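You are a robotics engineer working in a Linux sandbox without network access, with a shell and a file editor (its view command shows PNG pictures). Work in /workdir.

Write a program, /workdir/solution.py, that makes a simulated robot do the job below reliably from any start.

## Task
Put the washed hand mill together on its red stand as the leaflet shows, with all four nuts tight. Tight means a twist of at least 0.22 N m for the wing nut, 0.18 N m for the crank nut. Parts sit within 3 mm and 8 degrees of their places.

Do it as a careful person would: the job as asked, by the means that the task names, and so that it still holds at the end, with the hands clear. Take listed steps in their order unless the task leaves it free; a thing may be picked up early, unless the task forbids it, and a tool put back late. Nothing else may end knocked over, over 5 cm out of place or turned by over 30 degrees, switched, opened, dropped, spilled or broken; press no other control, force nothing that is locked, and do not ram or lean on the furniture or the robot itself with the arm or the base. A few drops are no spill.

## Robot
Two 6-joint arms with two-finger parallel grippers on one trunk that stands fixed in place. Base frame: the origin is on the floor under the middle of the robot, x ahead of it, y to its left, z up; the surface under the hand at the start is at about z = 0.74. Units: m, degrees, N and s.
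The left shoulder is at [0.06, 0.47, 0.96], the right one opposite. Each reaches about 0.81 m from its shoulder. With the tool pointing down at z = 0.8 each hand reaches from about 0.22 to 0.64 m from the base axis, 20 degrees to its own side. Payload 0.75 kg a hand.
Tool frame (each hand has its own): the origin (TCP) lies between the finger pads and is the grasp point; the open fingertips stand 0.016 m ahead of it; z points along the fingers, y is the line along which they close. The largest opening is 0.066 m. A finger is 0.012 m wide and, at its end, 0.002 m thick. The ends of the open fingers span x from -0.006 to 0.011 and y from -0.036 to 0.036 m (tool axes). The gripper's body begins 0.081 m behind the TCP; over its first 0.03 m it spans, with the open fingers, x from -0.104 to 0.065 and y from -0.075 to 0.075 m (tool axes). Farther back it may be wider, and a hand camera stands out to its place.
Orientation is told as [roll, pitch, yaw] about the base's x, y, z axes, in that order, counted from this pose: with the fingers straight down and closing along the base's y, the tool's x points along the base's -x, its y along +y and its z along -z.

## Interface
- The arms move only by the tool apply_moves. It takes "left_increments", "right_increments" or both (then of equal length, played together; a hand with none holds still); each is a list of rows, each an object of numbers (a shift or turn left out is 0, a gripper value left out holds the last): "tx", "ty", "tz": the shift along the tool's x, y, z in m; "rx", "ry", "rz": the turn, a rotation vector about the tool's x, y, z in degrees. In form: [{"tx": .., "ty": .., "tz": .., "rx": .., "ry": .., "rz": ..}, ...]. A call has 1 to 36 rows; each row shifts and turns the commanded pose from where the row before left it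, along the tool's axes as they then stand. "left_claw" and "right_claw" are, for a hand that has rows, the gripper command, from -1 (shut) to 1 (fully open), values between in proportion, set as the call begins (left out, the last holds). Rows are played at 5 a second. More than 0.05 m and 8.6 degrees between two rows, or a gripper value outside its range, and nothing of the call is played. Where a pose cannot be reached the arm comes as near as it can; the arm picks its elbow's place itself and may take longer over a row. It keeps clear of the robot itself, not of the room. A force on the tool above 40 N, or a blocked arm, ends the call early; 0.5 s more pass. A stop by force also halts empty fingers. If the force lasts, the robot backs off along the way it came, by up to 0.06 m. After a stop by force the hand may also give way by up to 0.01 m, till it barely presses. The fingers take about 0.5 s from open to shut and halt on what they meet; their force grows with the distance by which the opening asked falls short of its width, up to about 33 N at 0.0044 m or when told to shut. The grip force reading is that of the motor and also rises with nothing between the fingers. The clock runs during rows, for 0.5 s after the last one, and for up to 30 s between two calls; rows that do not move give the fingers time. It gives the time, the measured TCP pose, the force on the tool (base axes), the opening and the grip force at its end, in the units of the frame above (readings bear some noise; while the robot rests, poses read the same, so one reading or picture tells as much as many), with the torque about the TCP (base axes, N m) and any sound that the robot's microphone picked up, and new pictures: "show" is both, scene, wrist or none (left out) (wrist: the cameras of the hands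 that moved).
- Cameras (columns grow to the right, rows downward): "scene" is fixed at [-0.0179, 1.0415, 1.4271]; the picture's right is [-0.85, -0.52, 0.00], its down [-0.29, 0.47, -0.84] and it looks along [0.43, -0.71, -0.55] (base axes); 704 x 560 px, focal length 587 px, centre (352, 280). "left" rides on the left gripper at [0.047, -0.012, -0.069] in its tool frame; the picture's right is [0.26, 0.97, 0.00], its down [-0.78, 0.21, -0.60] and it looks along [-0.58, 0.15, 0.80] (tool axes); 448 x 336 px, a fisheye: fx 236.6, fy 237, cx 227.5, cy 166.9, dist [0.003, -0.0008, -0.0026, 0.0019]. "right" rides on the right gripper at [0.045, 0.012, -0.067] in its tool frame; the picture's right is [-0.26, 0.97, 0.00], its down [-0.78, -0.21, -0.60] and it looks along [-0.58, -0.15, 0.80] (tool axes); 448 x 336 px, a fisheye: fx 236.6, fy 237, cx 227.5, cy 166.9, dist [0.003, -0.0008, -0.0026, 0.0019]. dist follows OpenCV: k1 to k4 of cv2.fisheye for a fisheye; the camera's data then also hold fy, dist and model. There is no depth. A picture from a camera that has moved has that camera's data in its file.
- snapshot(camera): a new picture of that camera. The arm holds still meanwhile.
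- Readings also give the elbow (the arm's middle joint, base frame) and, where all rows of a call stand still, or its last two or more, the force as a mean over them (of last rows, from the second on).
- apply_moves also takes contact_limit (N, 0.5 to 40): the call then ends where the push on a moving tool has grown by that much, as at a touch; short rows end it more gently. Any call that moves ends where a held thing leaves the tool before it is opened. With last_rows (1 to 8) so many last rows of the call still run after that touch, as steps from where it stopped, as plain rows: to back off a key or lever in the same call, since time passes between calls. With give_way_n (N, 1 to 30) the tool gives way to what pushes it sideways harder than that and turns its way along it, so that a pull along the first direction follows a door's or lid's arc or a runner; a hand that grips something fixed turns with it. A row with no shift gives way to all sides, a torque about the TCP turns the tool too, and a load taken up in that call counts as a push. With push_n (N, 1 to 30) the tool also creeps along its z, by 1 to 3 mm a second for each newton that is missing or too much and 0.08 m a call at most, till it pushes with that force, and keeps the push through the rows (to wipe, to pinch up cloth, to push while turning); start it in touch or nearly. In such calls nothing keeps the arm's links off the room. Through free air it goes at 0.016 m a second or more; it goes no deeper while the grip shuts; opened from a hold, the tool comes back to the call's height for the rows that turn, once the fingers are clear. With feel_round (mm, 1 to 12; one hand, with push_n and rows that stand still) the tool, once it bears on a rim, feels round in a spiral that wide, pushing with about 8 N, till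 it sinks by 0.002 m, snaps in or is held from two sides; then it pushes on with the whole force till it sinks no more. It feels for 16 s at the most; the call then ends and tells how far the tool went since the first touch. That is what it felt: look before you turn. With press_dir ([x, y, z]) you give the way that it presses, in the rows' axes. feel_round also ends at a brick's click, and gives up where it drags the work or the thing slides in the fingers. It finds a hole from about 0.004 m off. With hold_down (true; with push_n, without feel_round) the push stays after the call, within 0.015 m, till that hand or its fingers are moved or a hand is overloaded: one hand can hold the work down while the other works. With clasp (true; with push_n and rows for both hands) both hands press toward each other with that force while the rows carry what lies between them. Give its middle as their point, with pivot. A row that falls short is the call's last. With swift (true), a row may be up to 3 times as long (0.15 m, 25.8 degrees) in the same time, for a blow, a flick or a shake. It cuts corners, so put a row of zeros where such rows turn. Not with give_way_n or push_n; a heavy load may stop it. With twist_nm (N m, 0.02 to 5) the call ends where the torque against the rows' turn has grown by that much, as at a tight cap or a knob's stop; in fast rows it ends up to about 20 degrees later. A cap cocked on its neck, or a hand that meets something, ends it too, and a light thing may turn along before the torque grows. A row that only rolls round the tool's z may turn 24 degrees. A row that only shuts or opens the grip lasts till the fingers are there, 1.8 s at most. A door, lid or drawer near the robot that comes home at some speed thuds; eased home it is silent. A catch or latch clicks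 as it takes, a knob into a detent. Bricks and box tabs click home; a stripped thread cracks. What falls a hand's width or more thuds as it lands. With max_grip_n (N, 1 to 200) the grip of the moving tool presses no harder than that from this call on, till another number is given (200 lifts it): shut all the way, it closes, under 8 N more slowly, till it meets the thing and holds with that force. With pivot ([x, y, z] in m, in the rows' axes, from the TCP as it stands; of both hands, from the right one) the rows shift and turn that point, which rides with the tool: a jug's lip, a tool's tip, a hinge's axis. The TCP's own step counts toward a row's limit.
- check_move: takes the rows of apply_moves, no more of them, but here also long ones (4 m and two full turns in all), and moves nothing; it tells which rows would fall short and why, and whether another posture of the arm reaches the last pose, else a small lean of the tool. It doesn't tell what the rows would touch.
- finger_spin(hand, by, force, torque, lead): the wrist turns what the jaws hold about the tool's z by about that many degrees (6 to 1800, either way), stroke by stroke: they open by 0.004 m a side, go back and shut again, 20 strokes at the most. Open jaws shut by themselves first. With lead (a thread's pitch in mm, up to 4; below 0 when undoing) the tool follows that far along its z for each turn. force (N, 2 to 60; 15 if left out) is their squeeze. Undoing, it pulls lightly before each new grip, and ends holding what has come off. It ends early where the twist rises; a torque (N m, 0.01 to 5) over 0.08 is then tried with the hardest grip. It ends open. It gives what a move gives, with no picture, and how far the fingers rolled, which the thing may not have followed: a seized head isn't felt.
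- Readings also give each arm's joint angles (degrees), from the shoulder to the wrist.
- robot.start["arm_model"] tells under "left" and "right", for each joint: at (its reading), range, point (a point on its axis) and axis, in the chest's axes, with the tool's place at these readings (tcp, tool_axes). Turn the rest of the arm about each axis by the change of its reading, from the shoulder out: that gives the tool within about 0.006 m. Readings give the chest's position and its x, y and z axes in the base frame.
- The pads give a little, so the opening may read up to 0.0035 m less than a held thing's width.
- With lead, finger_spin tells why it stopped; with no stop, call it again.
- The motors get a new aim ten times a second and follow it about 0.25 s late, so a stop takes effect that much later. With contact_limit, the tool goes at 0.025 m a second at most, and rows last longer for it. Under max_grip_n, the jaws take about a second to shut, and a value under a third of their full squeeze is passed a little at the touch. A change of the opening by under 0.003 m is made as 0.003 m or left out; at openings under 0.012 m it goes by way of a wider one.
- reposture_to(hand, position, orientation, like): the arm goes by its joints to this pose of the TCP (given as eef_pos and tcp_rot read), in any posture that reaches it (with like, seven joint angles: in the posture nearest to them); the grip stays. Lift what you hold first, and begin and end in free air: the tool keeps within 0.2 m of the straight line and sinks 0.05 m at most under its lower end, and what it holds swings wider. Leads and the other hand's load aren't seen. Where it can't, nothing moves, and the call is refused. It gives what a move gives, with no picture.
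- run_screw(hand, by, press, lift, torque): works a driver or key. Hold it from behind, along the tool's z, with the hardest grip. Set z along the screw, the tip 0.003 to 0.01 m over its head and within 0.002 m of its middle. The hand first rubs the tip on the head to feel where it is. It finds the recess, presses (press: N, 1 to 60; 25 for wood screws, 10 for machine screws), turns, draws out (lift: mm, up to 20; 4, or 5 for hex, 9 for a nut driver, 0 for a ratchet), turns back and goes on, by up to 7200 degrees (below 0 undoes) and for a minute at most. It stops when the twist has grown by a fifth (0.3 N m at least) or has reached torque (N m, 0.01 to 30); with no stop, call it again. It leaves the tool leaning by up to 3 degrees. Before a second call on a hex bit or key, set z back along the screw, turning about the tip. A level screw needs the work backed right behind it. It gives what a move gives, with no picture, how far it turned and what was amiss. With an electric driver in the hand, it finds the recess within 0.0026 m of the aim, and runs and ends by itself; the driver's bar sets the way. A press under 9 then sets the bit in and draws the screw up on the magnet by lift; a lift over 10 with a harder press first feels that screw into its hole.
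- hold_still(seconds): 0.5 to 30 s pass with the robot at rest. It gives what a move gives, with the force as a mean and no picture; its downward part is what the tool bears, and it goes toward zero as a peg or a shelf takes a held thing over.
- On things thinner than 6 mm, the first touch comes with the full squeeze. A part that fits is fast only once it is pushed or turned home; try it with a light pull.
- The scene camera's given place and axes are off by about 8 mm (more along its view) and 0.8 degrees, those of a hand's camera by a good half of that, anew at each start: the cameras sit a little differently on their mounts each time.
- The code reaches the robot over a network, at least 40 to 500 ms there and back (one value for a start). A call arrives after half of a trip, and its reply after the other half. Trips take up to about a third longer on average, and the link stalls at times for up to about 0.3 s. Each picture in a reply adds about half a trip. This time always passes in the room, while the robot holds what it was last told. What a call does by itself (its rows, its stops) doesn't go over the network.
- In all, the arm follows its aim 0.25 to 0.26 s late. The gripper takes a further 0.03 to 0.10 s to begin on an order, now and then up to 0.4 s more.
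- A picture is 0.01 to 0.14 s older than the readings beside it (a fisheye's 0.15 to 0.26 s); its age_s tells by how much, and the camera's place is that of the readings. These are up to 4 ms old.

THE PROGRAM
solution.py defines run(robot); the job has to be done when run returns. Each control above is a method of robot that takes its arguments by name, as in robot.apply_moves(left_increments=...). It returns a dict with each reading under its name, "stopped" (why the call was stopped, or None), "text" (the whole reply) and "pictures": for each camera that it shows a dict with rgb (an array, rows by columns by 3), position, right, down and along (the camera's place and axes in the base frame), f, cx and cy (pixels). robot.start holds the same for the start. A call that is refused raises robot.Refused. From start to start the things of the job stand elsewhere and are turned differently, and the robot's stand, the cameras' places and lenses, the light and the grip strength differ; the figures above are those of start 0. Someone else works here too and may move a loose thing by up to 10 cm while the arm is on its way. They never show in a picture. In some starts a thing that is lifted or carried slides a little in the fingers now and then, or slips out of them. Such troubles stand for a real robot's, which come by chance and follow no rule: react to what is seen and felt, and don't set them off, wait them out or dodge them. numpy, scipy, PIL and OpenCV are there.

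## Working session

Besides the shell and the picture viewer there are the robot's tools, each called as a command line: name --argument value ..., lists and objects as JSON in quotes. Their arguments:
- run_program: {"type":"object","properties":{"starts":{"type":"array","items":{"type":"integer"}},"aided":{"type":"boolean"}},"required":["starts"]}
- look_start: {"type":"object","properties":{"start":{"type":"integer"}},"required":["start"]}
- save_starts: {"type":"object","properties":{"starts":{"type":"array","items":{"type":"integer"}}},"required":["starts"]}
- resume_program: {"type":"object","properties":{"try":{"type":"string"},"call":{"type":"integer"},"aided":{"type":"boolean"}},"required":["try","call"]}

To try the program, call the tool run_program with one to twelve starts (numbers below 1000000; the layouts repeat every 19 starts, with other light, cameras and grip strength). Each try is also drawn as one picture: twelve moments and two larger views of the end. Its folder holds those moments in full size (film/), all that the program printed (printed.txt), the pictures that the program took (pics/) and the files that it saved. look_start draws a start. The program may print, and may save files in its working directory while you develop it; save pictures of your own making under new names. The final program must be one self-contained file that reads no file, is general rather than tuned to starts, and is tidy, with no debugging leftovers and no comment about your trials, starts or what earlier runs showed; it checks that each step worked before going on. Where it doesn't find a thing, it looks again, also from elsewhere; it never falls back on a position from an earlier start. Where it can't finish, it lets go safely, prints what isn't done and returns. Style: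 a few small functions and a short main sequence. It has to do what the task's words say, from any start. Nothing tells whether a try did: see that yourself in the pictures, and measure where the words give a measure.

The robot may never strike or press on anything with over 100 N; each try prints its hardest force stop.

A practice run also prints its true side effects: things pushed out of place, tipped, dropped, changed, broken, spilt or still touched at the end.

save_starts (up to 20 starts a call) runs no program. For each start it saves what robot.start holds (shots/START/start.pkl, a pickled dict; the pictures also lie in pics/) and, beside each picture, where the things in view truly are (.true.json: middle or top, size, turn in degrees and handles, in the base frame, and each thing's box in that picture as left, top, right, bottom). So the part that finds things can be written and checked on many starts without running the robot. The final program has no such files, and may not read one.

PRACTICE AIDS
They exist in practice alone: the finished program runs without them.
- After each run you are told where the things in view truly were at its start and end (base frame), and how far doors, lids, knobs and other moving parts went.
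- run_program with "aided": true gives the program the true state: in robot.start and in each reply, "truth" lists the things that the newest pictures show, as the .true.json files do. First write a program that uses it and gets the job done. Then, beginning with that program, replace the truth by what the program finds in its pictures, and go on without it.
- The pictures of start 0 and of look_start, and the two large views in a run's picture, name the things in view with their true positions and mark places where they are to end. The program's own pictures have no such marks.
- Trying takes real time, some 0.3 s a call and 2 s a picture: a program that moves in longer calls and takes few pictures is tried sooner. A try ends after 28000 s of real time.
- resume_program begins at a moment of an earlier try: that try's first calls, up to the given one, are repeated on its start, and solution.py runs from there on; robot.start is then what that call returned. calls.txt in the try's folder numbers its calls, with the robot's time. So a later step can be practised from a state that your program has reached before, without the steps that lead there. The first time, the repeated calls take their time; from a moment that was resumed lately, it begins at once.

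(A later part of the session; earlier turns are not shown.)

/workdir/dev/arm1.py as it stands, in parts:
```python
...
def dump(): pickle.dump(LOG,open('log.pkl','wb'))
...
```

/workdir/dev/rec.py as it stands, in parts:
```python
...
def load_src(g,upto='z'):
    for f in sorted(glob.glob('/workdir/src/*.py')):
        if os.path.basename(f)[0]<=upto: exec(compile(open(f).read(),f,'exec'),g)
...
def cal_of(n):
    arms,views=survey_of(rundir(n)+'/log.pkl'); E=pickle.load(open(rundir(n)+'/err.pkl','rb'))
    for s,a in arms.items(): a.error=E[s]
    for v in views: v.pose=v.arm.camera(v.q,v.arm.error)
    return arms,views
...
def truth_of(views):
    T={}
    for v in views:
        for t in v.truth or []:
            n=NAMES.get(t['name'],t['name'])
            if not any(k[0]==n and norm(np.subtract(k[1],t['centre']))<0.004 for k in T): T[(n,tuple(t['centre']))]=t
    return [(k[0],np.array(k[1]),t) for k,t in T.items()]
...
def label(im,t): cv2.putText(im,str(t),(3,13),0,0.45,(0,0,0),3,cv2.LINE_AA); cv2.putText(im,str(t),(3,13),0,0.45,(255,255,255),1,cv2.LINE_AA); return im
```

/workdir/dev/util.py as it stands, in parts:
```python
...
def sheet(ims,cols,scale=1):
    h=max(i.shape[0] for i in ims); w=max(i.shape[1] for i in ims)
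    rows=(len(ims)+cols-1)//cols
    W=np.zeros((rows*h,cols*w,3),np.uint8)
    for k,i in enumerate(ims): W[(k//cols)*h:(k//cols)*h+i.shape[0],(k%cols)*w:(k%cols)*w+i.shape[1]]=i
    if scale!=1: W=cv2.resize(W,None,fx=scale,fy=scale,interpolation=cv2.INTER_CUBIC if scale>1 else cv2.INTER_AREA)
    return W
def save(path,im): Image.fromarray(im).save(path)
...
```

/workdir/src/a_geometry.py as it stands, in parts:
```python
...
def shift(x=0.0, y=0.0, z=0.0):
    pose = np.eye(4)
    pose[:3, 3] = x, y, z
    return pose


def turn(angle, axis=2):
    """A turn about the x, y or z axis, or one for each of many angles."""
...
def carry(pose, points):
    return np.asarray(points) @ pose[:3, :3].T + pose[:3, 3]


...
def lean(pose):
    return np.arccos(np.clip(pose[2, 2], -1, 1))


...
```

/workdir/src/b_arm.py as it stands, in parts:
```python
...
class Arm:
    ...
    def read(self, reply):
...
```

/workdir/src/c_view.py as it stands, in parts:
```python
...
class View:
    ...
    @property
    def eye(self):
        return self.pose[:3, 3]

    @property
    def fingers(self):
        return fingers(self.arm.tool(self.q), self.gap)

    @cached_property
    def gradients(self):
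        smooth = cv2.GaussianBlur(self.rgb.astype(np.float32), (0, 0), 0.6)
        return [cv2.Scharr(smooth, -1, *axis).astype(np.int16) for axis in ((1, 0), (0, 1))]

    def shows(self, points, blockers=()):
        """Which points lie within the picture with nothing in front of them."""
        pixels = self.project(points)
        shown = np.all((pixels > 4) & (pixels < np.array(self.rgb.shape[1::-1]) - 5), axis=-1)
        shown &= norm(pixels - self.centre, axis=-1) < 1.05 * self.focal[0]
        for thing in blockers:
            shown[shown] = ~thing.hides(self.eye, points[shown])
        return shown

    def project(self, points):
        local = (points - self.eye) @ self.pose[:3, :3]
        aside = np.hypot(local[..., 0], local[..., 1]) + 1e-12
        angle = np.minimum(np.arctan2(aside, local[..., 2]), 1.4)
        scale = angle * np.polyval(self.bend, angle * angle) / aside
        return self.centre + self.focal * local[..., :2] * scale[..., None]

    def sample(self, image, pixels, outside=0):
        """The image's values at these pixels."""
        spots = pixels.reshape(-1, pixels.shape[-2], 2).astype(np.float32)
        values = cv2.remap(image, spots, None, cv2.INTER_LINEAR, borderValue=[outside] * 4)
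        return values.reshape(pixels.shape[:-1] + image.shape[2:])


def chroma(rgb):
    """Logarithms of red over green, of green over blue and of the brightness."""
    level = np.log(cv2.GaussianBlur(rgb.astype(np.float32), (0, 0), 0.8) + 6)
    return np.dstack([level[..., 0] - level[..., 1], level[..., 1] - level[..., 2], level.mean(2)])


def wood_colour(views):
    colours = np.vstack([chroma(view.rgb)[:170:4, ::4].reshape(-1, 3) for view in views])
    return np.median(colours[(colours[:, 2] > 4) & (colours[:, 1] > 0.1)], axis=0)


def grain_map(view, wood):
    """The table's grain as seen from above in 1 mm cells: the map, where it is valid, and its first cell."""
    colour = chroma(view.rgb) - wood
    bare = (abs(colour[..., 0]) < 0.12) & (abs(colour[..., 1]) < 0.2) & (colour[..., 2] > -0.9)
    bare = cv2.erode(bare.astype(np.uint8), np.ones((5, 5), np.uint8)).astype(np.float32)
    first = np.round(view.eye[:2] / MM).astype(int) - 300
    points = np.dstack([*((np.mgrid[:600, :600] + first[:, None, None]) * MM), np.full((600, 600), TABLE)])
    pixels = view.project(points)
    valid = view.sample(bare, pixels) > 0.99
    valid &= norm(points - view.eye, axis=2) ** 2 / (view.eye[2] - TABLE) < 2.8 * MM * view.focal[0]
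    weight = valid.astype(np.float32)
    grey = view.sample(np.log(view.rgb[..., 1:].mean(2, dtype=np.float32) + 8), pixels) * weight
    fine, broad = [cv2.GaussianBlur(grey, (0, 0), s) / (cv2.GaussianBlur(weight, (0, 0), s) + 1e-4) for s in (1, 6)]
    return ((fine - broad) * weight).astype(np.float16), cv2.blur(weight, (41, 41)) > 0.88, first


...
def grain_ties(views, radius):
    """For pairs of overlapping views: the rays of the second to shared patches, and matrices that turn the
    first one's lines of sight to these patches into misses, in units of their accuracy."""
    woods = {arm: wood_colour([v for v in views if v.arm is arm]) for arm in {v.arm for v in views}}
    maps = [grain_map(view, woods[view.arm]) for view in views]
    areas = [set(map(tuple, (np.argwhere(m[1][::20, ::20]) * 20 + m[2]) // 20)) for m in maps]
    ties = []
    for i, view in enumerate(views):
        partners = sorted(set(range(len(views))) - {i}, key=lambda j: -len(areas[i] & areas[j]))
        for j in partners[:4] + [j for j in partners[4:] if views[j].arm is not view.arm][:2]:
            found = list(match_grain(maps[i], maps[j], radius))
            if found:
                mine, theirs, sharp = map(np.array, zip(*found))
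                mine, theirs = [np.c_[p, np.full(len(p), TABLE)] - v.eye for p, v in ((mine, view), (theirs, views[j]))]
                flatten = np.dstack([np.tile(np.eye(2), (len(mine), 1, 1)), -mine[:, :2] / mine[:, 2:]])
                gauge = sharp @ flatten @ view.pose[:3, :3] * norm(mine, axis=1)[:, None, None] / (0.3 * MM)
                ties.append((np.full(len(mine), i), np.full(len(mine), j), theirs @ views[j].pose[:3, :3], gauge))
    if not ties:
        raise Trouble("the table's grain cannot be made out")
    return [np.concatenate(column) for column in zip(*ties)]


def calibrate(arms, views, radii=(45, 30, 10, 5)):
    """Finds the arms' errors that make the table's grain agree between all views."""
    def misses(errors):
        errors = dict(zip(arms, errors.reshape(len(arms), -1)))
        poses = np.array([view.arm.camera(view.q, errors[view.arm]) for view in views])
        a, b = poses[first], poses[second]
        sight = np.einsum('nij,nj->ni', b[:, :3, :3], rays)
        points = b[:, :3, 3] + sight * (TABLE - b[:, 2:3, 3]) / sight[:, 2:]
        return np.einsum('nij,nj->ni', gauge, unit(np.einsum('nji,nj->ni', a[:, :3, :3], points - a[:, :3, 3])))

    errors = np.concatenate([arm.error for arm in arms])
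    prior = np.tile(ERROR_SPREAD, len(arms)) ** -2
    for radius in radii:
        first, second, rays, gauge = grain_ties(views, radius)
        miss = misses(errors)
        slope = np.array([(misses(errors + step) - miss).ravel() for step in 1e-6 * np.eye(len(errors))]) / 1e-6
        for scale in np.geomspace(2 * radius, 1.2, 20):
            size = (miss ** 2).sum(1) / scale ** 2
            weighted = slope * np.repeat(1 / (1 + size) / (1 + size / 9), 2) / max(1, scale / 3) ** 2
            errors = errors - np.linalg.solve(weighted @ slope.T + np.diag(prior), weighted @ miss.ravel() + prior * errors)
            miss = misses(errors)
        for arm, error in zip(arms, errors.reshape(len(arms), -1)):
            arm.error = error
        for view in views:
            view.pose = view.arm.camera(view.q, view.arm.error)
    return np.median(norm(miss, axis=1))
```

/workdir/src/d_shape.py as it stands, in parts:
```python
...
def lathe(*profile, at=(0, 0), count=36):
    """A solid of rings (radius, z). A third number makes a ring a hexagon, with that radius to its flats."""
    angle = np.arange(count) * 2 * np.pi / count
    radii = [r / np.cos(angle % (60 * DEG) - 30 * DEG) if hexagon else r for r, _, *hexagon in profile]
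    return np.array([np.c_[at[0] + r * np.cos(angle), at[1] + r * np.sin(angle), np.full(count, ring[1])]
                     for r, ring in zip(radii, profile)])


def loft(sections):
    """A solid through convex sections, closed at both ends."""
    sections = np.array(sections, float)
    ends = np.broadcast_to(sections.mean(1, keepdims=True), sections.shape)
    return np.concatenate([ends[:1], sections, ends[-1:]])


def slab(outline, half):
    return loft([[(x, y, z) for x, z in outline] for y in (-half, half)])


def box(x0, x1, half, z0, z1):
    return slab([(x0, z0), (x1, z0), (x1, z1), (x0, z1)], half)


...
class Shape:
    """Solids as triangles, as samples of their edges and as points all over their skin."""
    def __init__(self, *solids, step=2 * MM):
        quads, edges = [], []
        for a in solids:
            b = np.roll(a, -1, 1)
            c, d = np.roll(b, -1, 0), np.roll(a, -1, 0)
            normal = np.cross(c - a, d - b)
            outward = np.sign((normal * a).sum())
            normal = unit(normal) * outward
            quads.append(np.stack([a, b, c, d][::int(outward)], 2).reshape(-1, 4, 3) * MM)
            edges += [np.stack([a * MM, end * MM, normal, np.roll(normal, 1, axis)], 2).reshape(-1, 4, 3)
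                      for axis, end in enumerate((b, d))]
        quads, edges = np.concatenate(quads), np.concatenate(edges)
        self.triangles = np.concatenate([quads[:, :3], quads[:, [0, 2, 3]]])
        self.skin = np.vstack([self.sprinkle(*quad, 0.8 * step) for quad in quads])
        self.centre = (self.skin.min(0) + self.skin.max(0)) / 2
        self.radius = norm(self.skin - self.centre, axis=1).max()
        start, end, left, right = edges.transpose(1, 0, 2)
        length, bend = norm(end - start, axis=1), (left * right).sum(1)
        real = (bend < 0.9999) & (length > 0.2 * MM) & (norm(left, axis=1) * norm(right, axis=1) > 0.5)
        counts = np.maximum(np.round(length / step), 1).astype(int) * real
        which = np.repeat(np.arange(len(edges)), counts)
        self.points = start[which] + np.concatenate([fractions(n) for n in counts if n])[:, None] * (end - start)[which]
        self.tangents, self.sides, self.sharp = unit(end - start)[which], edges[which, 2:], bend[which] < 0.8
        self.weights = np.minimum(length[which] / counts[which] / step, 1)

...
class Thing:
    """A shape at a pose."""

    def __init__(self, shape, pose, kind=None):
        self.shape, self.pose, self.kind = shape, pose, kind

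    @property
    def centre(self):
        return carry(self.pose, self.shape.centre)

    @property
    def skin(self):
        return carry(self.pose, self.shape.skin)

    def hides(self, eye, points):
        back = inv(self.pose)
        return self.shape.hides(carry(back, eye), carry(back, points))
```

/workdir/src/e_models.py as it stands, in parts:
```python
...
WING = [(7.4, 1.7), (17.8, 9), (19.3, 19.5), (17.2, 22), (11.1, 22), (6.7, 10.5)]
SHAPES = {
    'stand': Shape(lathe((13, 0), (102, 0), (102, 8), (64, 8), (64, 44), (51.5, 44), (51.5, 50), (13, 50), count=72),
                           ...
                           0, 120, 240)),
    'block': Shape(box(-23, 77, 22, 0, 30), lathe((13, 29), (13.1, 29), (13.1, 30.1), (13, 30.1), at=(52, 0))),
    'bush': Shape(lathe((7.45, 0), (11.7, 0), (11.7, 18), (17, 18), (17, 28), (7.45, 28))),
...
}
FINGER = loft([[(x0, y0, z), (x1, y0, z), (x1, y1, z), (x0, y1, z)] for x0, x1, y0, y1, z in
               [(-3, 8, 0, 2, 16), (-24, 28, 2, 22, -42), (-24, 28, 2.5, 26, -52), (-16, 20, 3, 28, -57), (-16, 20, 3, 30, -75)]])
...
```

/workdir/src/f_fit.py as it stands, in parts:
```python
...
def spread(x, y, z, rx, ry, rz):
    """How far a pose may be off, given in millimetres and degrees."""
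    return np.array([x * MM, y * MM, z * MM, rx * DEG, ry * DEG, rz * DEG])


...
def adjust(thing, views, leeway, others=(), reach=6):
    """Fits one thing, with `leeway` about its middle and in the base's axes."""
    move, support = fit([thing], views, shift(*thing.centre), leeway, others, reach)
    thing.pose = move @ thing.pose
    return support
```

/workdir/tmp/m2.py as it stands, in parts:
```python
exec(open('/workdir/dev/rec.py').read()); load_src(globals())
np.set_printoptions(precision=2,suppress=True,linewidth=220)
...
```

```bash
cd /workdir && python3 - <<'E'
s=open('src/c_view.py').read()
s=s.replace('''    def shows(self''','''    @cached_property
    def colours(self):
        """The picture's colours against the table's, and a last channel that is 0 where the fingers are."""
        rows, columns = np.indices(self.rgb.shape[:2])
        clear = (np.hypot(columns - self.centre[0], rows - self.centre[1]) < 1.05 * self.focal[0]).astype(np.uint8)
        for finger in self.fingers:
            cv2.fillConvexPoly(clear, cv2.convexHull(self.project(finger.skin).astype(np.int32)), 0)
        return np.dstack([chroma(self.rgb) - self.arm.wood, cv2.erode(clear, np.ones((7, 7), np.uint8))])

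    def shows(self''')
s=s.replace('''def grain_map(view, wood):''','''def grain_map(view):''').replace("colour = chroma(view.rgb) - wood\n","colour = chroma(view.rgb) - view.arm.wood\n")
s=s.replace('''    woods = {arm: wood_colour([v for v in views if v.arm is arm]) for arm in {v.arm for v in views}}
    maps = [grain_map(view, woods[view.arm]) for view in views]''','''    maps = [grain_map(view) for view in views]''')
s=s.replace('''    errors = np.concatenate([arm.error for arm in arms])
''','''    for arm in arms:
        arm.wood = wood_colour([view for view in views if view.arm is arm])
    errors = np.concatenate([arm.error for arm in arms])
''')
open('src/c_view.py','w').write(s)
s=open('dev/rec.py').read()
s=s.replace("for s,a in arms.items(): a.error=E[s]\n","for s,a in arms.items(): a.error=E[s]; a.wood=wood_colour([v for v in views if v.arm is a])\n")
open('dev/rec.py','w').write(s)
s=open('src/d_shape.py').read()
s=s.replace('''    def __init__(self, shape, pose, kind=None):
        self.shape, self.pose, self.kind = shape, pose, kind
''','''    def __init__(self, name, pose):
        self.name, self.shape, self.pose = name, SHAPES[name], pose
''').replace('"""A shape at a pose."""','"""A model at a pose."""')
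open('src/d_shape.py','w').write(s)
s=open('src/e_models.py').read()
s=s[:s.index("FINGER = loft")]
s=s.replace("SHAPES = {","""FINGER = loft([[(x0, y0, z), (x1, y0, z), (x1, y1, z), (x0, y1, z)] for x0, x1, y0, y1, z in [
    (-3, 8, 0, 2, 16), (-24, 28, 2, 22, -42), (-24, 28, 2.5, 26, -52), (-16, 20, 3, 28, -57), (-16, 20, 3, 30, -75)]])
SHAPES = {
    'finger': Shape(FINGER, step=4 * MM),
    'thumb': Shape(FINGER * (1, -1, 1), step=4 * MM),
    'easel': Shape(slab([(0, 0), (6, 0), (156, 260), (150, 260)], 210), step=3 * MM),""")
s=s.replace("lathe((13, 29), (13.1, 29), (13.1, 30.1), (13, 30.1), at=(52, 0))),","lathe((13, 29), (13.1, 29), (13.1, 30.1), (13, 30.1), at=(52, 0)),\n                   box(-42, -23, 10, 0, 2), box(77, 96, 10, 0, 2)),")
s+='''RED, BRASS, IRON, STEEL = (0.7, 0.0, -0.8), (0.14, 0.65, -0.6), (-0.14, -0.3, -0.5), (-0.14, -0.28, -0.1)
COLOURS = {'stand': RED, 'easel': (-0.14, -0.25, 0.35), 'block': STEEL, 'shaft': (0.0, 0.0, -0.5), 'hopper': RED, 'eared plate': IRON,
           'round plate': IRON, 'guard': BRASS, 'crank': RED, 'sweeper': (-0.5, 0.1, -0.6), 'crank nut': (-0.6, -0.8, -0.3),
           'auger': STEEL, 'bush': BRASS, 'spacer': BRASS, 'buffer': (-0.06, -0.17, -1.1), 'wing nut': STEEL}
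PERIODS = {'stand': 120, 'easel': 360, 'block': 360, 'shaft': 60, 'eared plate': 120, 'round plate': 60, 'guard': 360,
           'crank': 360, 'sweeper': 120, 'auger': 60, 'wing nut': 180}


def fingers(tool, gap):
    return [Thing('finger', tool @ shift(y=gap / 2)), Thing('thumb', tool @ shift(y=-gap / 2))]
'''
open('src/e_models.py','w').write(s)
E
cat > src/g_find.py <<'E'


# ---------------------------------------------------------------- finding things

CELL, CORNER, CELLS = 2 * MM, np.array([0.1, -0.85]), (420, 950)


def cells(points):
    """The map cells that points lie over."""
    return tuple(np.clip(((points[..., i] - CORNER[i]) / CELL + 0.5).astype(int), 0, CELLS[i] - 1) for i in (0, 1))


def disc(radius):
    return cv2.getStructuringElement(cv2.MORPH_ELLIPSE, (2 * radius + 1,) * 2)


def height_map(things):
    heights = np.zeros(CELLS, np.float32)
    for thing in things:
        skin = thing.skin
        np.maximum.at(heights, cells(skin), (skin[:, 2] - TABLE).astype(np.float32))
    return heights


def mosaic(views, level):
    """The mean colour that the views see at each cell, at a height over the table."""
    total = np.zeros(CELLS + (4,), np.float32)
    for view in views:
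        window = tuple(slice(max(c - 170, 0), min(c + 170, n)) for c, n in zip(cells(view.eye), CELLS))
        x, y = np.mgrid[window] * CELL + CORNER[:, None, None]
        points = np.dstack([x, y, np.full(x.shape, TABLE + level)])
        colour = view.sample(view.colours, view.project(points))
        weight = (colour[..., 3] > 0.99) * (view.eye[2] - TABLE) ** 3 / norm(points - view.eye, axis=2) ** 5
        total[window] += colour * weight[..., None]
    return total[..., :3] / (total[..., 3:] + 0.01)


def likeness(colours, name):
    """From 0 for the table's colour or any other to 1 for that of the named thing."""
    scale = np.array([0.06, 0.08, 0.45], np.float32)
    colours, own = colours / scale, np.array(COLOURS[name], np.float32) / scale
    share = np.clip(colours @ own / (own @ own), 0, 1.5)
    stray = norm(colours - share[..., None] * own, axis=-1) / (1 + 0.1 * norm(own))
    return np.minimum(share, 1) * np.exp(-0.5 * stray ** 2)


def resting_poses(shape):
    """The ways in which a shape can lie on the table, rolled about its x axis; upright comes first."""
    poses = turn(np.arange(0, 360, 2) * DEG, 0) @ shift(*-shape.centre)
    depth = -(poses[:, 2, :3] @ shape.skin[::3].T).min(1) - poses[:, 2, 3]
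    stable = [k for k in range(91) if depth[k] <= np.roll(depth, 8 - k)[:17].min()]
    return [shift(z=TABLE + depth[k]) @ poses[k] for k in [0, *(k for k in stable if k > 10)]]


def stencil(shape, pose):
    """Weights for the cells round a thing, positive on its lower faces and negative beside it, and their height."""
    reach = int(shape.radius / CELL) + 5
    top, skin = np.zeros((2 * reach + 1,) * 2, np.float32), carry(pose, shape.skin)
    np.maximum.at(top, tuple(np.round(skin[:, :2].T / CELL).astype(int) + reach), skin[:, 2] - TABLE + 1e-5)
    level = 0.75 * np.percentile(top[top > 0], 10)
    own, body = (top > 0) & (top < level + 24 * MM), (top > 0).astype(np.uint8)
    beside = cv2.dilate(body, disc(4)) > cv2.dilate(body, disc(1))
    return (own / own.sum() - 0.7 * beside / beside.sum()).astype(np.float32), level


def nearest_views(views, point, count=6):
    views = [view for view in views if view.shows(point[None], view.fingers)[0]]
    return sorted(views, key=lambda view: norm(view.eye - point))[:count]


class Search:
    """Looks for things in a set of views: first by their colour as seen from above, then by their edges."""

    def __init__(self, views):
        self.views, self.mosaics = views, {}

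    def hints(self, name, rest, count):
        shape = SHAPES[name]
        level = round(stencil(shape, rest)[1] / (7 * MM))
        if level not in self.mosaics:
            self.mosaics[level] = mosaic(self.views, level * 7 * MM)
        like = likeness(self.mosaics[level], name)
        period = PERIODS.get(name, 1) if abs(rest[2, 2]) > 0.99 else 360
        yaws = np.arange(0, period, min(15, 6 * MM / shape.radius / DEG)) * DEG
        best, turns = np.zeros(CELLS, np.float32), np.zeros(CELLS)
        for yaw in yaws:
            score = cv2.filter2D(like, -1, stencil(shape, turn(yaw) @ rest)[0], borderType=cv2.BORDER_CONSTANT)
            turns[score > best] = yaw
            best = np.maximum(best, score)
        peaks = sorted(map(tuple, np.argwhere((best == cv2.dilate(best, disc(6))) & (best > 0.12))), key=lambda c: -best[c])
        return [(best[c], shift(*(CORNER + np.array(c) * CELL)) @ turn(turns[c]) @ rest) for c in peaks[:count]]
E
cat > tmp/d1.py <<'E'
exec(open('/workdir/dev/rec.py').read()); load_src(globals())
np.set_printoptions(precision=3,suppress=True,linewidth=220)
for k in COLOURS: print(k,[(round(lean(p)/DEG),round(stencil(SHAPES[k],p)[1]/MM)) for p in resting_poses(SHAPES[k])],end='; ')
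print()
for n in map(int,sys.argv[1:]):
    arms,views=cal_of(n); T=truth_of(views); S=Search(views)
    for k in COLOURS:
        if k=='shaft': continue
        t0=time.time(); R=resting_poses(SHAPES[k]); out=[]
        for sc,p in S.hints(k,R[1] if k=='wing nut' else R[0],6 if k in('spacer','buffer','wing nut') else 4):
            th=Thing(k,p); V=nearest_views(views,th.centre); adjust(th,V,spread(4,4,2,1,1,8)); s=adjust(th,V,spread(2,2,2,2,2,5),reach=3)
            d=min([norm(c[:2]-th.centre[:2]) for kk,c,t in T if kk==k]+[1]); out.append('%s%.2f/%.2f'%('*' if d<0.015 else '',sc,s))
        print(n,'%12s'%k,'%.1fs'%(time.time()-t0),*out)
E
python3 tmp/d1.py 0 12
```

```text
stand [(0, 6), (104, 40), (180, 86)]; easel [(0, 19), (90, 315), (180, 19)]; block [(0, 2), (90, 32), (180, 23)]; shaft [(0, 22), (94, 8)]; hopper [(0, 16), (72, 4), (180, 4)]; eared plate [(0, 5), (180, 14)]; round plate [(0, 5), (180, 14)]; guard [(0, 29), (90, 64), (180, 29)]; crank [(0, 4), (92, 13)]; sweeper [(0, 12), (180, 8)]; crank nut [(0, 13), (180, 8)]; auger [(0, 29), (90, 16), (180, 29)]; bush [(0, 20), (74, 10), (180, 8)]; spacer [(0, 19), (90, 11), (180, 19)]; buffer [(0, 6), (102, 7), (180, 6)]; wing nut [(0, 9), (122, 3)]; 
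0        stand 2.5s 0.44/0.51 0.21/0.21 0.18/0.17 0.18/0.15
0        easel 7.2s 0.55/0.24 0.53/0.20 0.52/0.25 0.52/0.27
0        block 2.2s 0.64/0.18 0.56/0.18 0.55/0.19 0.55/0.25
0       hopper 0.7s *0.48/0.71 0.46/0.14 0.39/0.13 0.27/0.14
0  eared plate 1.2s *0.78/0.60 0.56/0.41 0.47/0.25 0.31/0.08
0  round plate 0.5s *0.86/0.72 0.63/0.39 0.38/0.19 0.36/0.11
0        guard 1.6s *0.45/0.73
0        crank 1.5s *0.69/0.73 *0.60/0.42 0.52/0.24 0.52/0.28
0      sweeper 0.7s *0.64/0.68 0.19/0.22 0.17/0.18 0.17/0.18
0    crank nut 0.2s 0.80/0.86 0.17/0.18 0.17/0.21 0.15/0.27
0        auger 0.3s *0.58/0.63 0.49/0.14 0.47/0.07 0.47/0.05
0         bush 0.2s *0.44/0.77 0.32/0.17 0.30/0.26 0.26/0.28
0       spacer 0.3s *0.52/0.74 *0.52/0.81 *0.47/0.63 0.46/0.48 0.43/0.27 0.40/0.30
0       buffer 0.3s *0.70/0.74 *0.69/0.74 *0.65/0.75 0.51/0.07 0.51/0.27 0.50/0.08
0     wing nut 0.7s 0.58/0.53 0.54/0.57 0.52/0.17 0.51/0.30 0.50/0.14 0.49/0.26
12        stand 2.4s 0.57/0.53 0.26/0.16 0.24/0.17 0.24/0.18
12        easel 7.0s 0.46/0.81 0.45/0.47 0.43/0.83 0.42/0.24
12        block 2.2s 0.59/0.31 0.54/0.18 0.54/0.27 0.54/0.31
12       hopper 0.7s 0.46/0.23 *0.39/0.72 0.35/0.27 0.33/0.20
12  eared plate 1.0s 0.33/0.65 0.24/0.09 0.23/0.09 0.22/0.10
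12  round plate 0.5s *0.40/0.75 0.28/0.42 0.27/0.10 0.26/0.21
12        guard 1.6s *0.57/0.74
12        crank 1.6s *0.67/0.71 0.59/0.36 0.56/0.26 0.55/0.26
12      sweeper 0.7s *0.54/0.66 0.33/0.39 0.20/0.25 0.20/0.20
12    crank nut 0.2s 0.65/0.81 0.19/0.24 0.16/0.31 0.14/0.17
12        auger 0.3s 0.55/0.20 0.46/0.27 0.45/0.24 0.44/0.25
12         bush 0.2s *0.50/0.74 0.31/0.29 0.29/0.22 0.28/0.21
12       spacer 0.3s *0.48/0.75 0.46/0.30 0.45/0.33 0.41/0.22 0.34/0.57 0.33/0.26
12       buffer 0.2s 0.59/0.22 0.57/0.22 0.51/0.24 0.50/0.16 0.50/0.23 0.50/0.23
12     wing nut 0.7s 0.57/0.22 0.57/0.20 0.53/0.15 0.53/0.22 0.52/0.23 0.52/0.26/workdir/src/g_find.py:63: RuntimeWarning: invalid value encountered in divide
  return (own / own.sum() - 0.7 * beside / beside.sum()).astype(np.float32), level
```

```bash
cd /workdir && python3 - <<'E'
s=open('src/d_shape.py').read()
s=s.replace('''        self.centre = (self.skin.min(0) + self.skin.max(0)) / 2
''','''        self.centre = np.average(self.triangles.sum(1) / 4, 0, np.linalg.det(self.triangles))
''')
open('src/d_shape.py','w').write(s)
E
cat > tmp/d2.py <<'E'
exec(open('/workdir/dev/rec.py').read()); load_src(globals())
np.set_printoptions(precision=3,suppress=True,linewidth=220)
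for k in COLOURS: print(k,[(round(lean(p)/DEG)) for p in resting_poses(SHAPES[k])],end='; ')
ims=[]
for n in map(int,sys.argv[1:]):
    arms,views=cal_of(n); M=mosaic(views,7*MM)
    rgb=np.exp(M[...,2:]+np.dstack([2*M[...,0]+M[...,1],M[...,1]-M[...,0],-M[...,0]-2*M[...,1]])/3)*[200,160,105]
    f=lambda a:np.ascontiguousarray(np.clip(a,0,255).astype(np.uint8)[::-1,::-1][50:380,60:860])
    ims+=[label(f(rgb),n),f(255*np.dstack([likeness(M,k) for k in('buffer','wing nut','easel')]))]
save('tmp/a.png',sheet(ims,2))
E
python3 tmp/d2.py 0 12 17
```

```text
stand [0, 104, 180]; easel [0, 90, 180]; block [0, 90, 180]; shaft [0, 94]; hopper [0, 72, 180]; eared plate [0, 180]; round plate [0, 180]; guard [0, 90, 180]; crank [0, 90]; sweeper [0, 180]; crank nut [0, 90, 180]; auger [0, 90, 180]; bush [0, 74, 180]; spacer [0, 90, 180]; buffer [0, 102, 180]; wing nut [0, 90, 122]; 
```

View /workdir/tmp/a.png

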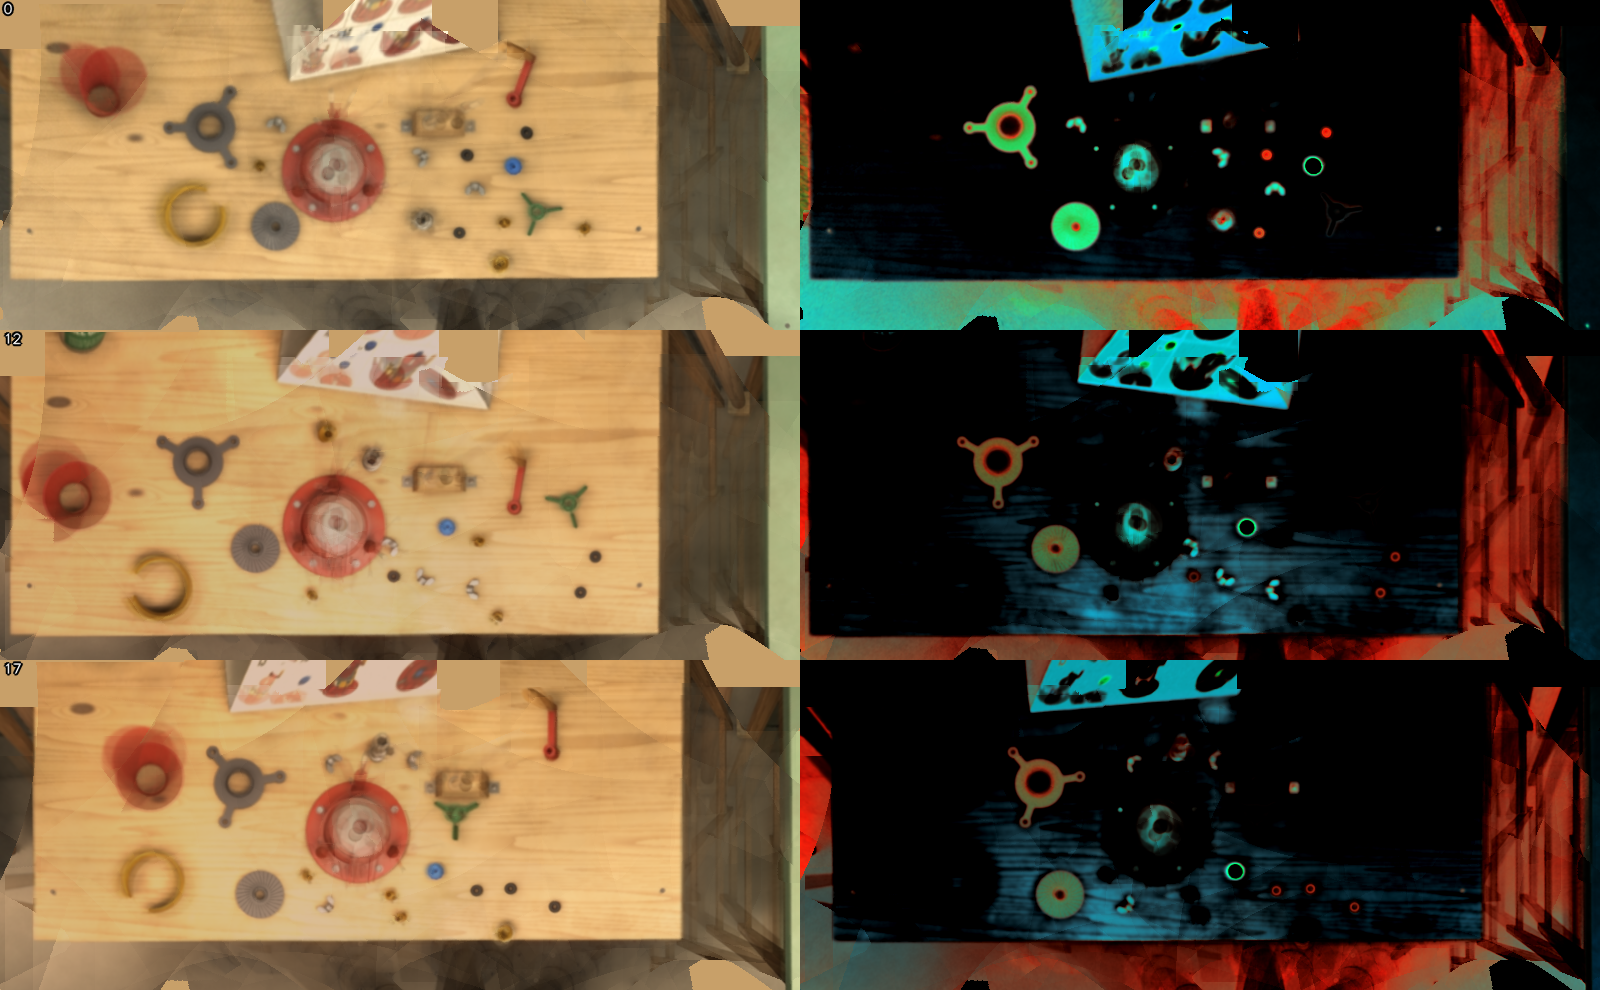

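```bash
cd /workdir && python3 - <<'E'
s=open('src/c_view.py').read()
s=s.replace('''    colours = np.vstack([chroma(view.rgb)[:170:4, ::4].reshape(-1, 3) for view in views])
    return np.median(colours[(colours[:, 2] > 4) & (colours[:, 1] > 0.1)], axis=0)
''','''    colours = np.vstack([chroma(view.rgb)[:170:4, ::4].reshape(-1, 3) for view in views])
    red = np.concatenate([view.rgb[:170:4, ::4, 0].ravel() for view in views])
    wooden = (colours[:, 2] > 4.3) & (colours[:, 1] > 0.2) & (colours[:, 1] < 0.6)
    return np.median(colours[wooden & (red <= max(np.percentile(red[wooden], 25), 230))], axis=0)
''')
s=s.replace('''        return np.dstack([chroma(self.rgb) - self.arm.wood, cv2.erode(clear, np.ones((7, 7), np.uint8))])
''','''        colours = chroma(self.rgb) - self.arm.wood
        colours[(self.rgb[..., 0] > 240) & (colours[..., 1] > -0.17)] = 0
        return np.dstack([colours, cv2.erode(clear, np.ones((7, 7), np.uint8))])
''')
open('src/c_view.py','w').write(s)
s=open('src/e_models.py').read()
s=s.replace("""
    'easel': Shape(slab([(0, 0), (6, 0), (156, 260), (150, 260)], 210), step=3 * MM),""","").replace("'easel': 360, ","").replace("'easel': (-0.14","'leaflet': (-0.14").replace("'shaft': (0.0, 0.0, -0.5)","'shaft': (-0.03, -0.05, -0.6)")
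open('src/e_models.py','w').write(s)
s=open('src/g_find.py').read()
s=s.replace("return total[..., :3] / (total[..., 3:] + 0.01)","return np.where(total[..., 3:] > 0.01, total[..., :3] / (total[..., 3:] + 1e-9), np.float32(9))")
s=s.replace("reach = int(shape.radius / CELL) + 5","reach = int(shape.radius / CELL) + 6")
s=s[:s.index("class Search:")]+'''def largest_patch(mask, opening):
    """The convex hull of the largest patch that is at least so many cells wide."""
    mask = cv2.morphologyEx(mask.astype(np.uint8), cv2.MORPH_OPEN, disc(opening // 2))
    outlines = cv2.findContours(mask, cv2.RETR_EXTERNAL, cv2.CHAIN_APPROX_SIMPLE)[0]
    patch = np.zeros(CELLS, np.uint8)
    return cv2.fillConvexPoly(patch, cv2.convexHull(max(outlines, key=cv2.contourArea)), 1) if outlines else patch


def table_and_leaflet(views):
    """Where the table top is, and the heights of the leaflet that leans back from its foot."""
    colours = mosaic(views, 0)
    table = largest_patch((abs(colours) < (0.1, 0.15, 0.5)).all(2), 9)
    paper = (likeness(colours, 'leaflet') > 0.5) & (np.indices(CELLS)[0] * CELL + CORNER[0] > 0.55)
    paper = largest_patch(cv2.morphologyEx(paper.astype(np.uint8), cv2.MORPH_CLOSE, disc(4)), 9)
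    behind = np.maximum.accumulate(cv2.dilate(paper, np.ones((5, 25), np.uint8)), 0)
    return (table > 0) & (behind == 0), np.minimum(np.cumsum(behind, 0) * CELL * 1.8, 0.28).astype(np.float32)


def colour_share(thing, views, others):
    """How much of what the views show of a thing has its colour."""
    skin = thing.skin[::len(thing.shape.skin) // 300]
    shown = [(view, skin[view.shows(skin, [*view.fingers, thing, *others])]) for view in views]
    shares = [likeness(view.sample(view.colours, view.project(points))[:, :3], thing.name) for view, points in shown if len(points)]
    return np.concatenate(shares).mean() if shares else 0.0


class Search:
    """Looks for things in a set of views: first by their colour as seen from above, then by their edges."""

    def __init__(self, views, area):
        self.views, self.mosaics = views, {}
        self.area = cv2.dilate(area.astype(np.uint8), disc(4))

    def hints(self, name, rest, heights):
        """Likely poses of a thing that lies in this way, the best first."""
        shape = SHAPES[name]
        level = round(stencil(shape, rest)[1] / (7 * MM))
        if level not in self.mosaics:
            self.mosaics[level] = mosaic(self.views, level * 7 * MM)
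        like = likeness(self.mosaics[level], name) * self.area * (heights < 12 * MM)
        period = PERIODS.get(name, 1) if abs(rest[2, 2]) > 0.99 else 360
        best, yaws = np.zeros(CELLS, np.float32), np.zeros(CELLS)
        for yaw in np.arange(0, period * DEG, min(15 * DEG, 6 * MM / shape.radius)):
            score = cv2.filter2D(like, -1, stencil(shape, turn(yaw) @ rest)[0], borderType=cv2.BORDER_CONSTANT)
            yaws[score > best] = yaw
            best = np.maximum(best, score)
        peaks = map(tuple, np.argwhere((best == cv2.dilate(best, disc(5))) & (best > 0.1)))
        return [shift(*(CORNER + np.array(c) * CELL)) @ turn(yaws[c]) @ rest for c in sorted(peaks, key=lambda c: -best[c])]

    def weigh(self, thing, others):
        views = nearest_views(self.views, thing.centre)
        others = [other for other in others if norm(other.centre - thing.centre) < 0.25]
        tilt = 0.2 * MM / thing.shape.radius ** 2
        adjust(thing, views, spread(4, 4, 3, tilt, tilt, 10), others)
        return adjust(thing, views, spread(2, 2, 2, tilt * 5, tilt * 5, 5), others, 3), colour_share(thing, views, others)
'''
open('src/g_find.py','w').write(s)
E
cat > tmp/d1.py <<'E'
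exec(open('/workdir/dev/rec.py').read()); load_src(globals())
np.set_printoptions(precision=3,suppress=True,linewidth=220)
for n in map(int,sys.argv[1:]):
    arms,views=cal_of(n); T=truth_of(views); table,leaf=table_and_leaflet(views); S=Search(views,table); found=[]; res={}
    for k in COLOURS:
        if k in('shaft','leaflet'): continue
        t0=time.time(); R=resting_poses(SHAPES[k]); out=[]; cnt=3 if k in('spacer','buffer','wing nut') else 1; H=height_map(found)
        for rest in ([R[1]] if k=='wing nut' else R[:2] if k=='bush' else R[:1]):
          for p in S.hints(k,rest,H)[:cnt+3]:
            for v in ([np.eye(4),turn(np.pi)] if k=='block' else [np.eye(4)]):
              for z in ((0,8*MM) if k=='bush' else (0,)):
                th=Thing(k,p); c=th.centre; th.pose=shift(*c)@shift(z=z)@v@shift(*-c)@p; s,cs=S.weigh(th,found); out.append((s,cs,th))
        out.sort(key=lambda o:-o[0]); keep=[]
        for o in out:
            if all(norm(o[2].centre-q[2].centre)>0.015 for q in keep): keep.append(o)
        found+=[o[2] for o in keep[:cnt]]; res[k]=[(s,c,t.pose) for s,c,t in keep]
    pickle.dump(res,open(f'tmp/det{n}.pkl','wb'))
E
cat > tmp/d3.py <<'E'
import pickle,numpy as np
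R=[pickle.load(open(f'/workdir/tmp/det{n}.pkl','rb')) for n in range(19)]
for k in R[0]:
    cnt=3 if k in('spacer','buffer','wing nut') else 1
    g=sorted((round(float(r[k][cnt-1][0]),2),round(float(r[k][cnt-1][1]),2),n) if len(r[k])>=cnt else (0,0,n) for n,r in enumerate(R)); b=sorted((round(float(r[k][cnt][0]),2),round(float(r[k][cnt][1]),2),n) for n,r in enumerate(R) if len(r[k])>cnt)
    print('%12s'%k,'worst',*g[:4],'mincol %.2f'%min(x[1] for x in g),'| false',*b[-3:])
E
export OMP_NUM_THREADS=1 OPENBLAS_NUM_THREADS=1; time (python3 tmp/d1.py 0 1 2 3 4 5 6 7 8 & python3 tmp/d1.py 9 10 11 12 13 14 15 16 17 18; wait); python3 tmp/d3.py
```

```text
       stand worst (0.48, 0.31, 8) (0.48, 0.31, 15) (0.48, 0.34, 9) (0.5, 0.29, 6) mincol 0.25 | false (0.19, 0.36, 3) (0.2, 0.29, 0) (0.21, 0.33, 13)
       block worst (0.21, 0.2, 5) (0.22, 0.06, 15) (0.22, 0.1, 10) (0.22, 0.28, 6) mincol 0.03 | false (0.27, 0.7, 16) (0.31, 0.44, 9) (0.32, 0.4, 1)
      hopper worst (0.64, 0.72, 11) (0.66, 0.77, 8) (0.67, 0.78, 9) (0.68, 0.7, 18) mincol 0.57 | false (0.2, 0.54, 7) (0.22, 0.48, 3) (0.27, 0.47, 12)
 eared plate worst (0.58, 0.65, 11) (0.59, 0.66, 15) (0.59, 0.71, 0) (0.6, 0.59, 7) mincol 0.41 | false (0.28, 0.53, 16) (0.29, 0.61, 6) (0.31, 0.49, 4)
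 round plate worst (0.69, 0.82, 4) (0.71, 0.89, 0) (0.72, 0.87, 11) (0.73, 0.86, 9) mincol 0.44 | false (0.38, 0.54, 16) (0.39, 0.54, 5) (0.45, 0.43, 17)
       guard worst (0.69, 0.59, 18) (0.7, 0.61, 15) (0.7, 0.64, 3) (0.72, 0.67, 7) mincol 0.38 | false (0.59, 0.57, 8) (0.61, 0.55, 11) (0.62, 0.35, 17)
       crank worst (0.19, 0.08, 2) (0.22, 0.34, 4) (0.23, 0.06, 18) (0.23, 0.28, 1) mincol 0.06 | false (0.39, 0.37, 17) (0.41, 0.39, 0) (0.42, 0.38, 15)
     sweeper worst (0.58, 0.49, 2) (0.58, 0.52, 14) (0.58, 0.53, 4) (0.59, 0.4, 11) mincol 0.36 | false (0.34, 0.56, 8) (0.34, 0.56, 16) (0.35, 0.57, 13)
   crank nut worst (0.76, 0.42, 4) (0.8, 0.42, 14) (0.8, 0.46, 9) (0.8, 0.47, 8) mincol 0.37 | false (0.49, 0.24, 1) (0.55, 0.18, 9) (0.76, 0.05, 4)
       auger worst (0.25, 0.26, 13) (0.36, 0.61, 12) (0.36, 0.84, 5) (0.39, 0.57, 7) mincol 0.26 | false (0.37, 0.76, 16) (0.37, 0.86, 2) (0.4, 0.87, 10)
        bush worst (0.57, 0.56, 4) (0.63, 0.33, 2) (0.63, 0.42, 16) (0.65, 0.33, 1) mincol 0.33 | false (0.38, 0.3, 6) (0.39, 0.29, 5) (0.39, 0.31, 15)
      spacer worst (0.23, 0.29, 11) (0.27, 0.25, 2) (0.28, 0.53, 12) (0.62, 0.48, 6) mincol 0.25 | false (0.39, 0.48, 8) (0.48, 0.6, 7) (0.58, 0.77, 3)
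      buffer worst (0.17, 0.5, 17) (0.19, 0.59, 12) (0.54, 0.08, 1) (0.55, 0.57, 7) mincol 0.08 | false (0.54, 0.11, 0) (0.55, 0.58, 7) (0.58, 0.53, 3)
    wing nut worst (0.45, 0.83, 10) (0.46, 0.83, 5) (0.47, 0.61, 17) (0.47, 0.68, 9) mincol 0.09 | false (0.53, 0.76, 1) (0.53, 0.86, 16) (0.54, 0.47, 3)
real	2m56.800s
user	5m30.465s
sys	0m1.212s
```

```bash
cd /workdir && cat > tmp/d2.py <<'E'
exec(open('/workdir/dev/rec.py').read()); load_src(globals())
ims=[]
for a in sys.argv[1:]:
    n,k=a.split(':'); n=int(n); arms,views=cal_of(n); table,leaf=table_and_leaflet(views); R=pickle.load(open(f'tmp/det{n}.pkl','rb'))
    rest=resting_poses(SHAPES[k])[k=='wing nut']; st,lv=stencil(SHAPES[k],rest); M=mosaic(views,round(lv/0.007)*0.007); M[M>8]=0
    rgb=np.exp(M[...,2:]+np.dstack([2*M[...,0]+M[...,1],M[...,1]-M[...,0],-M[...,0]-2*M[...,1]])/3)*[200,160,105]*(0.6+0.4*table[...,None])
    for kk,L in R.items():
        for s,c,p in L[:3 if kk in('spacer','buffer','wing nut') else 1]:
            t=Thing(kk,p); rgb[cells(carry(p,t.shape.points[t.shape.sharp]))]=(0,255,255) if kk==k else (0,0,255)
    f=lambda a:np.ascontiguousarray(np.clip(a,0,255).astype(np.uint8)[::-1,::-1][80:370,100:800])
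    ims+=[label(f(rgb),a+' %.0f'%(lv/MM)),f(255*np.dstack([likeness(M,k)]*3))]
save('tmp/a.png',sheet(ims,2,1.1))
E
python3 tmp/d2.py 5:block 13:auger 11:spacer 17:buffer
```

```text
(no output)
```

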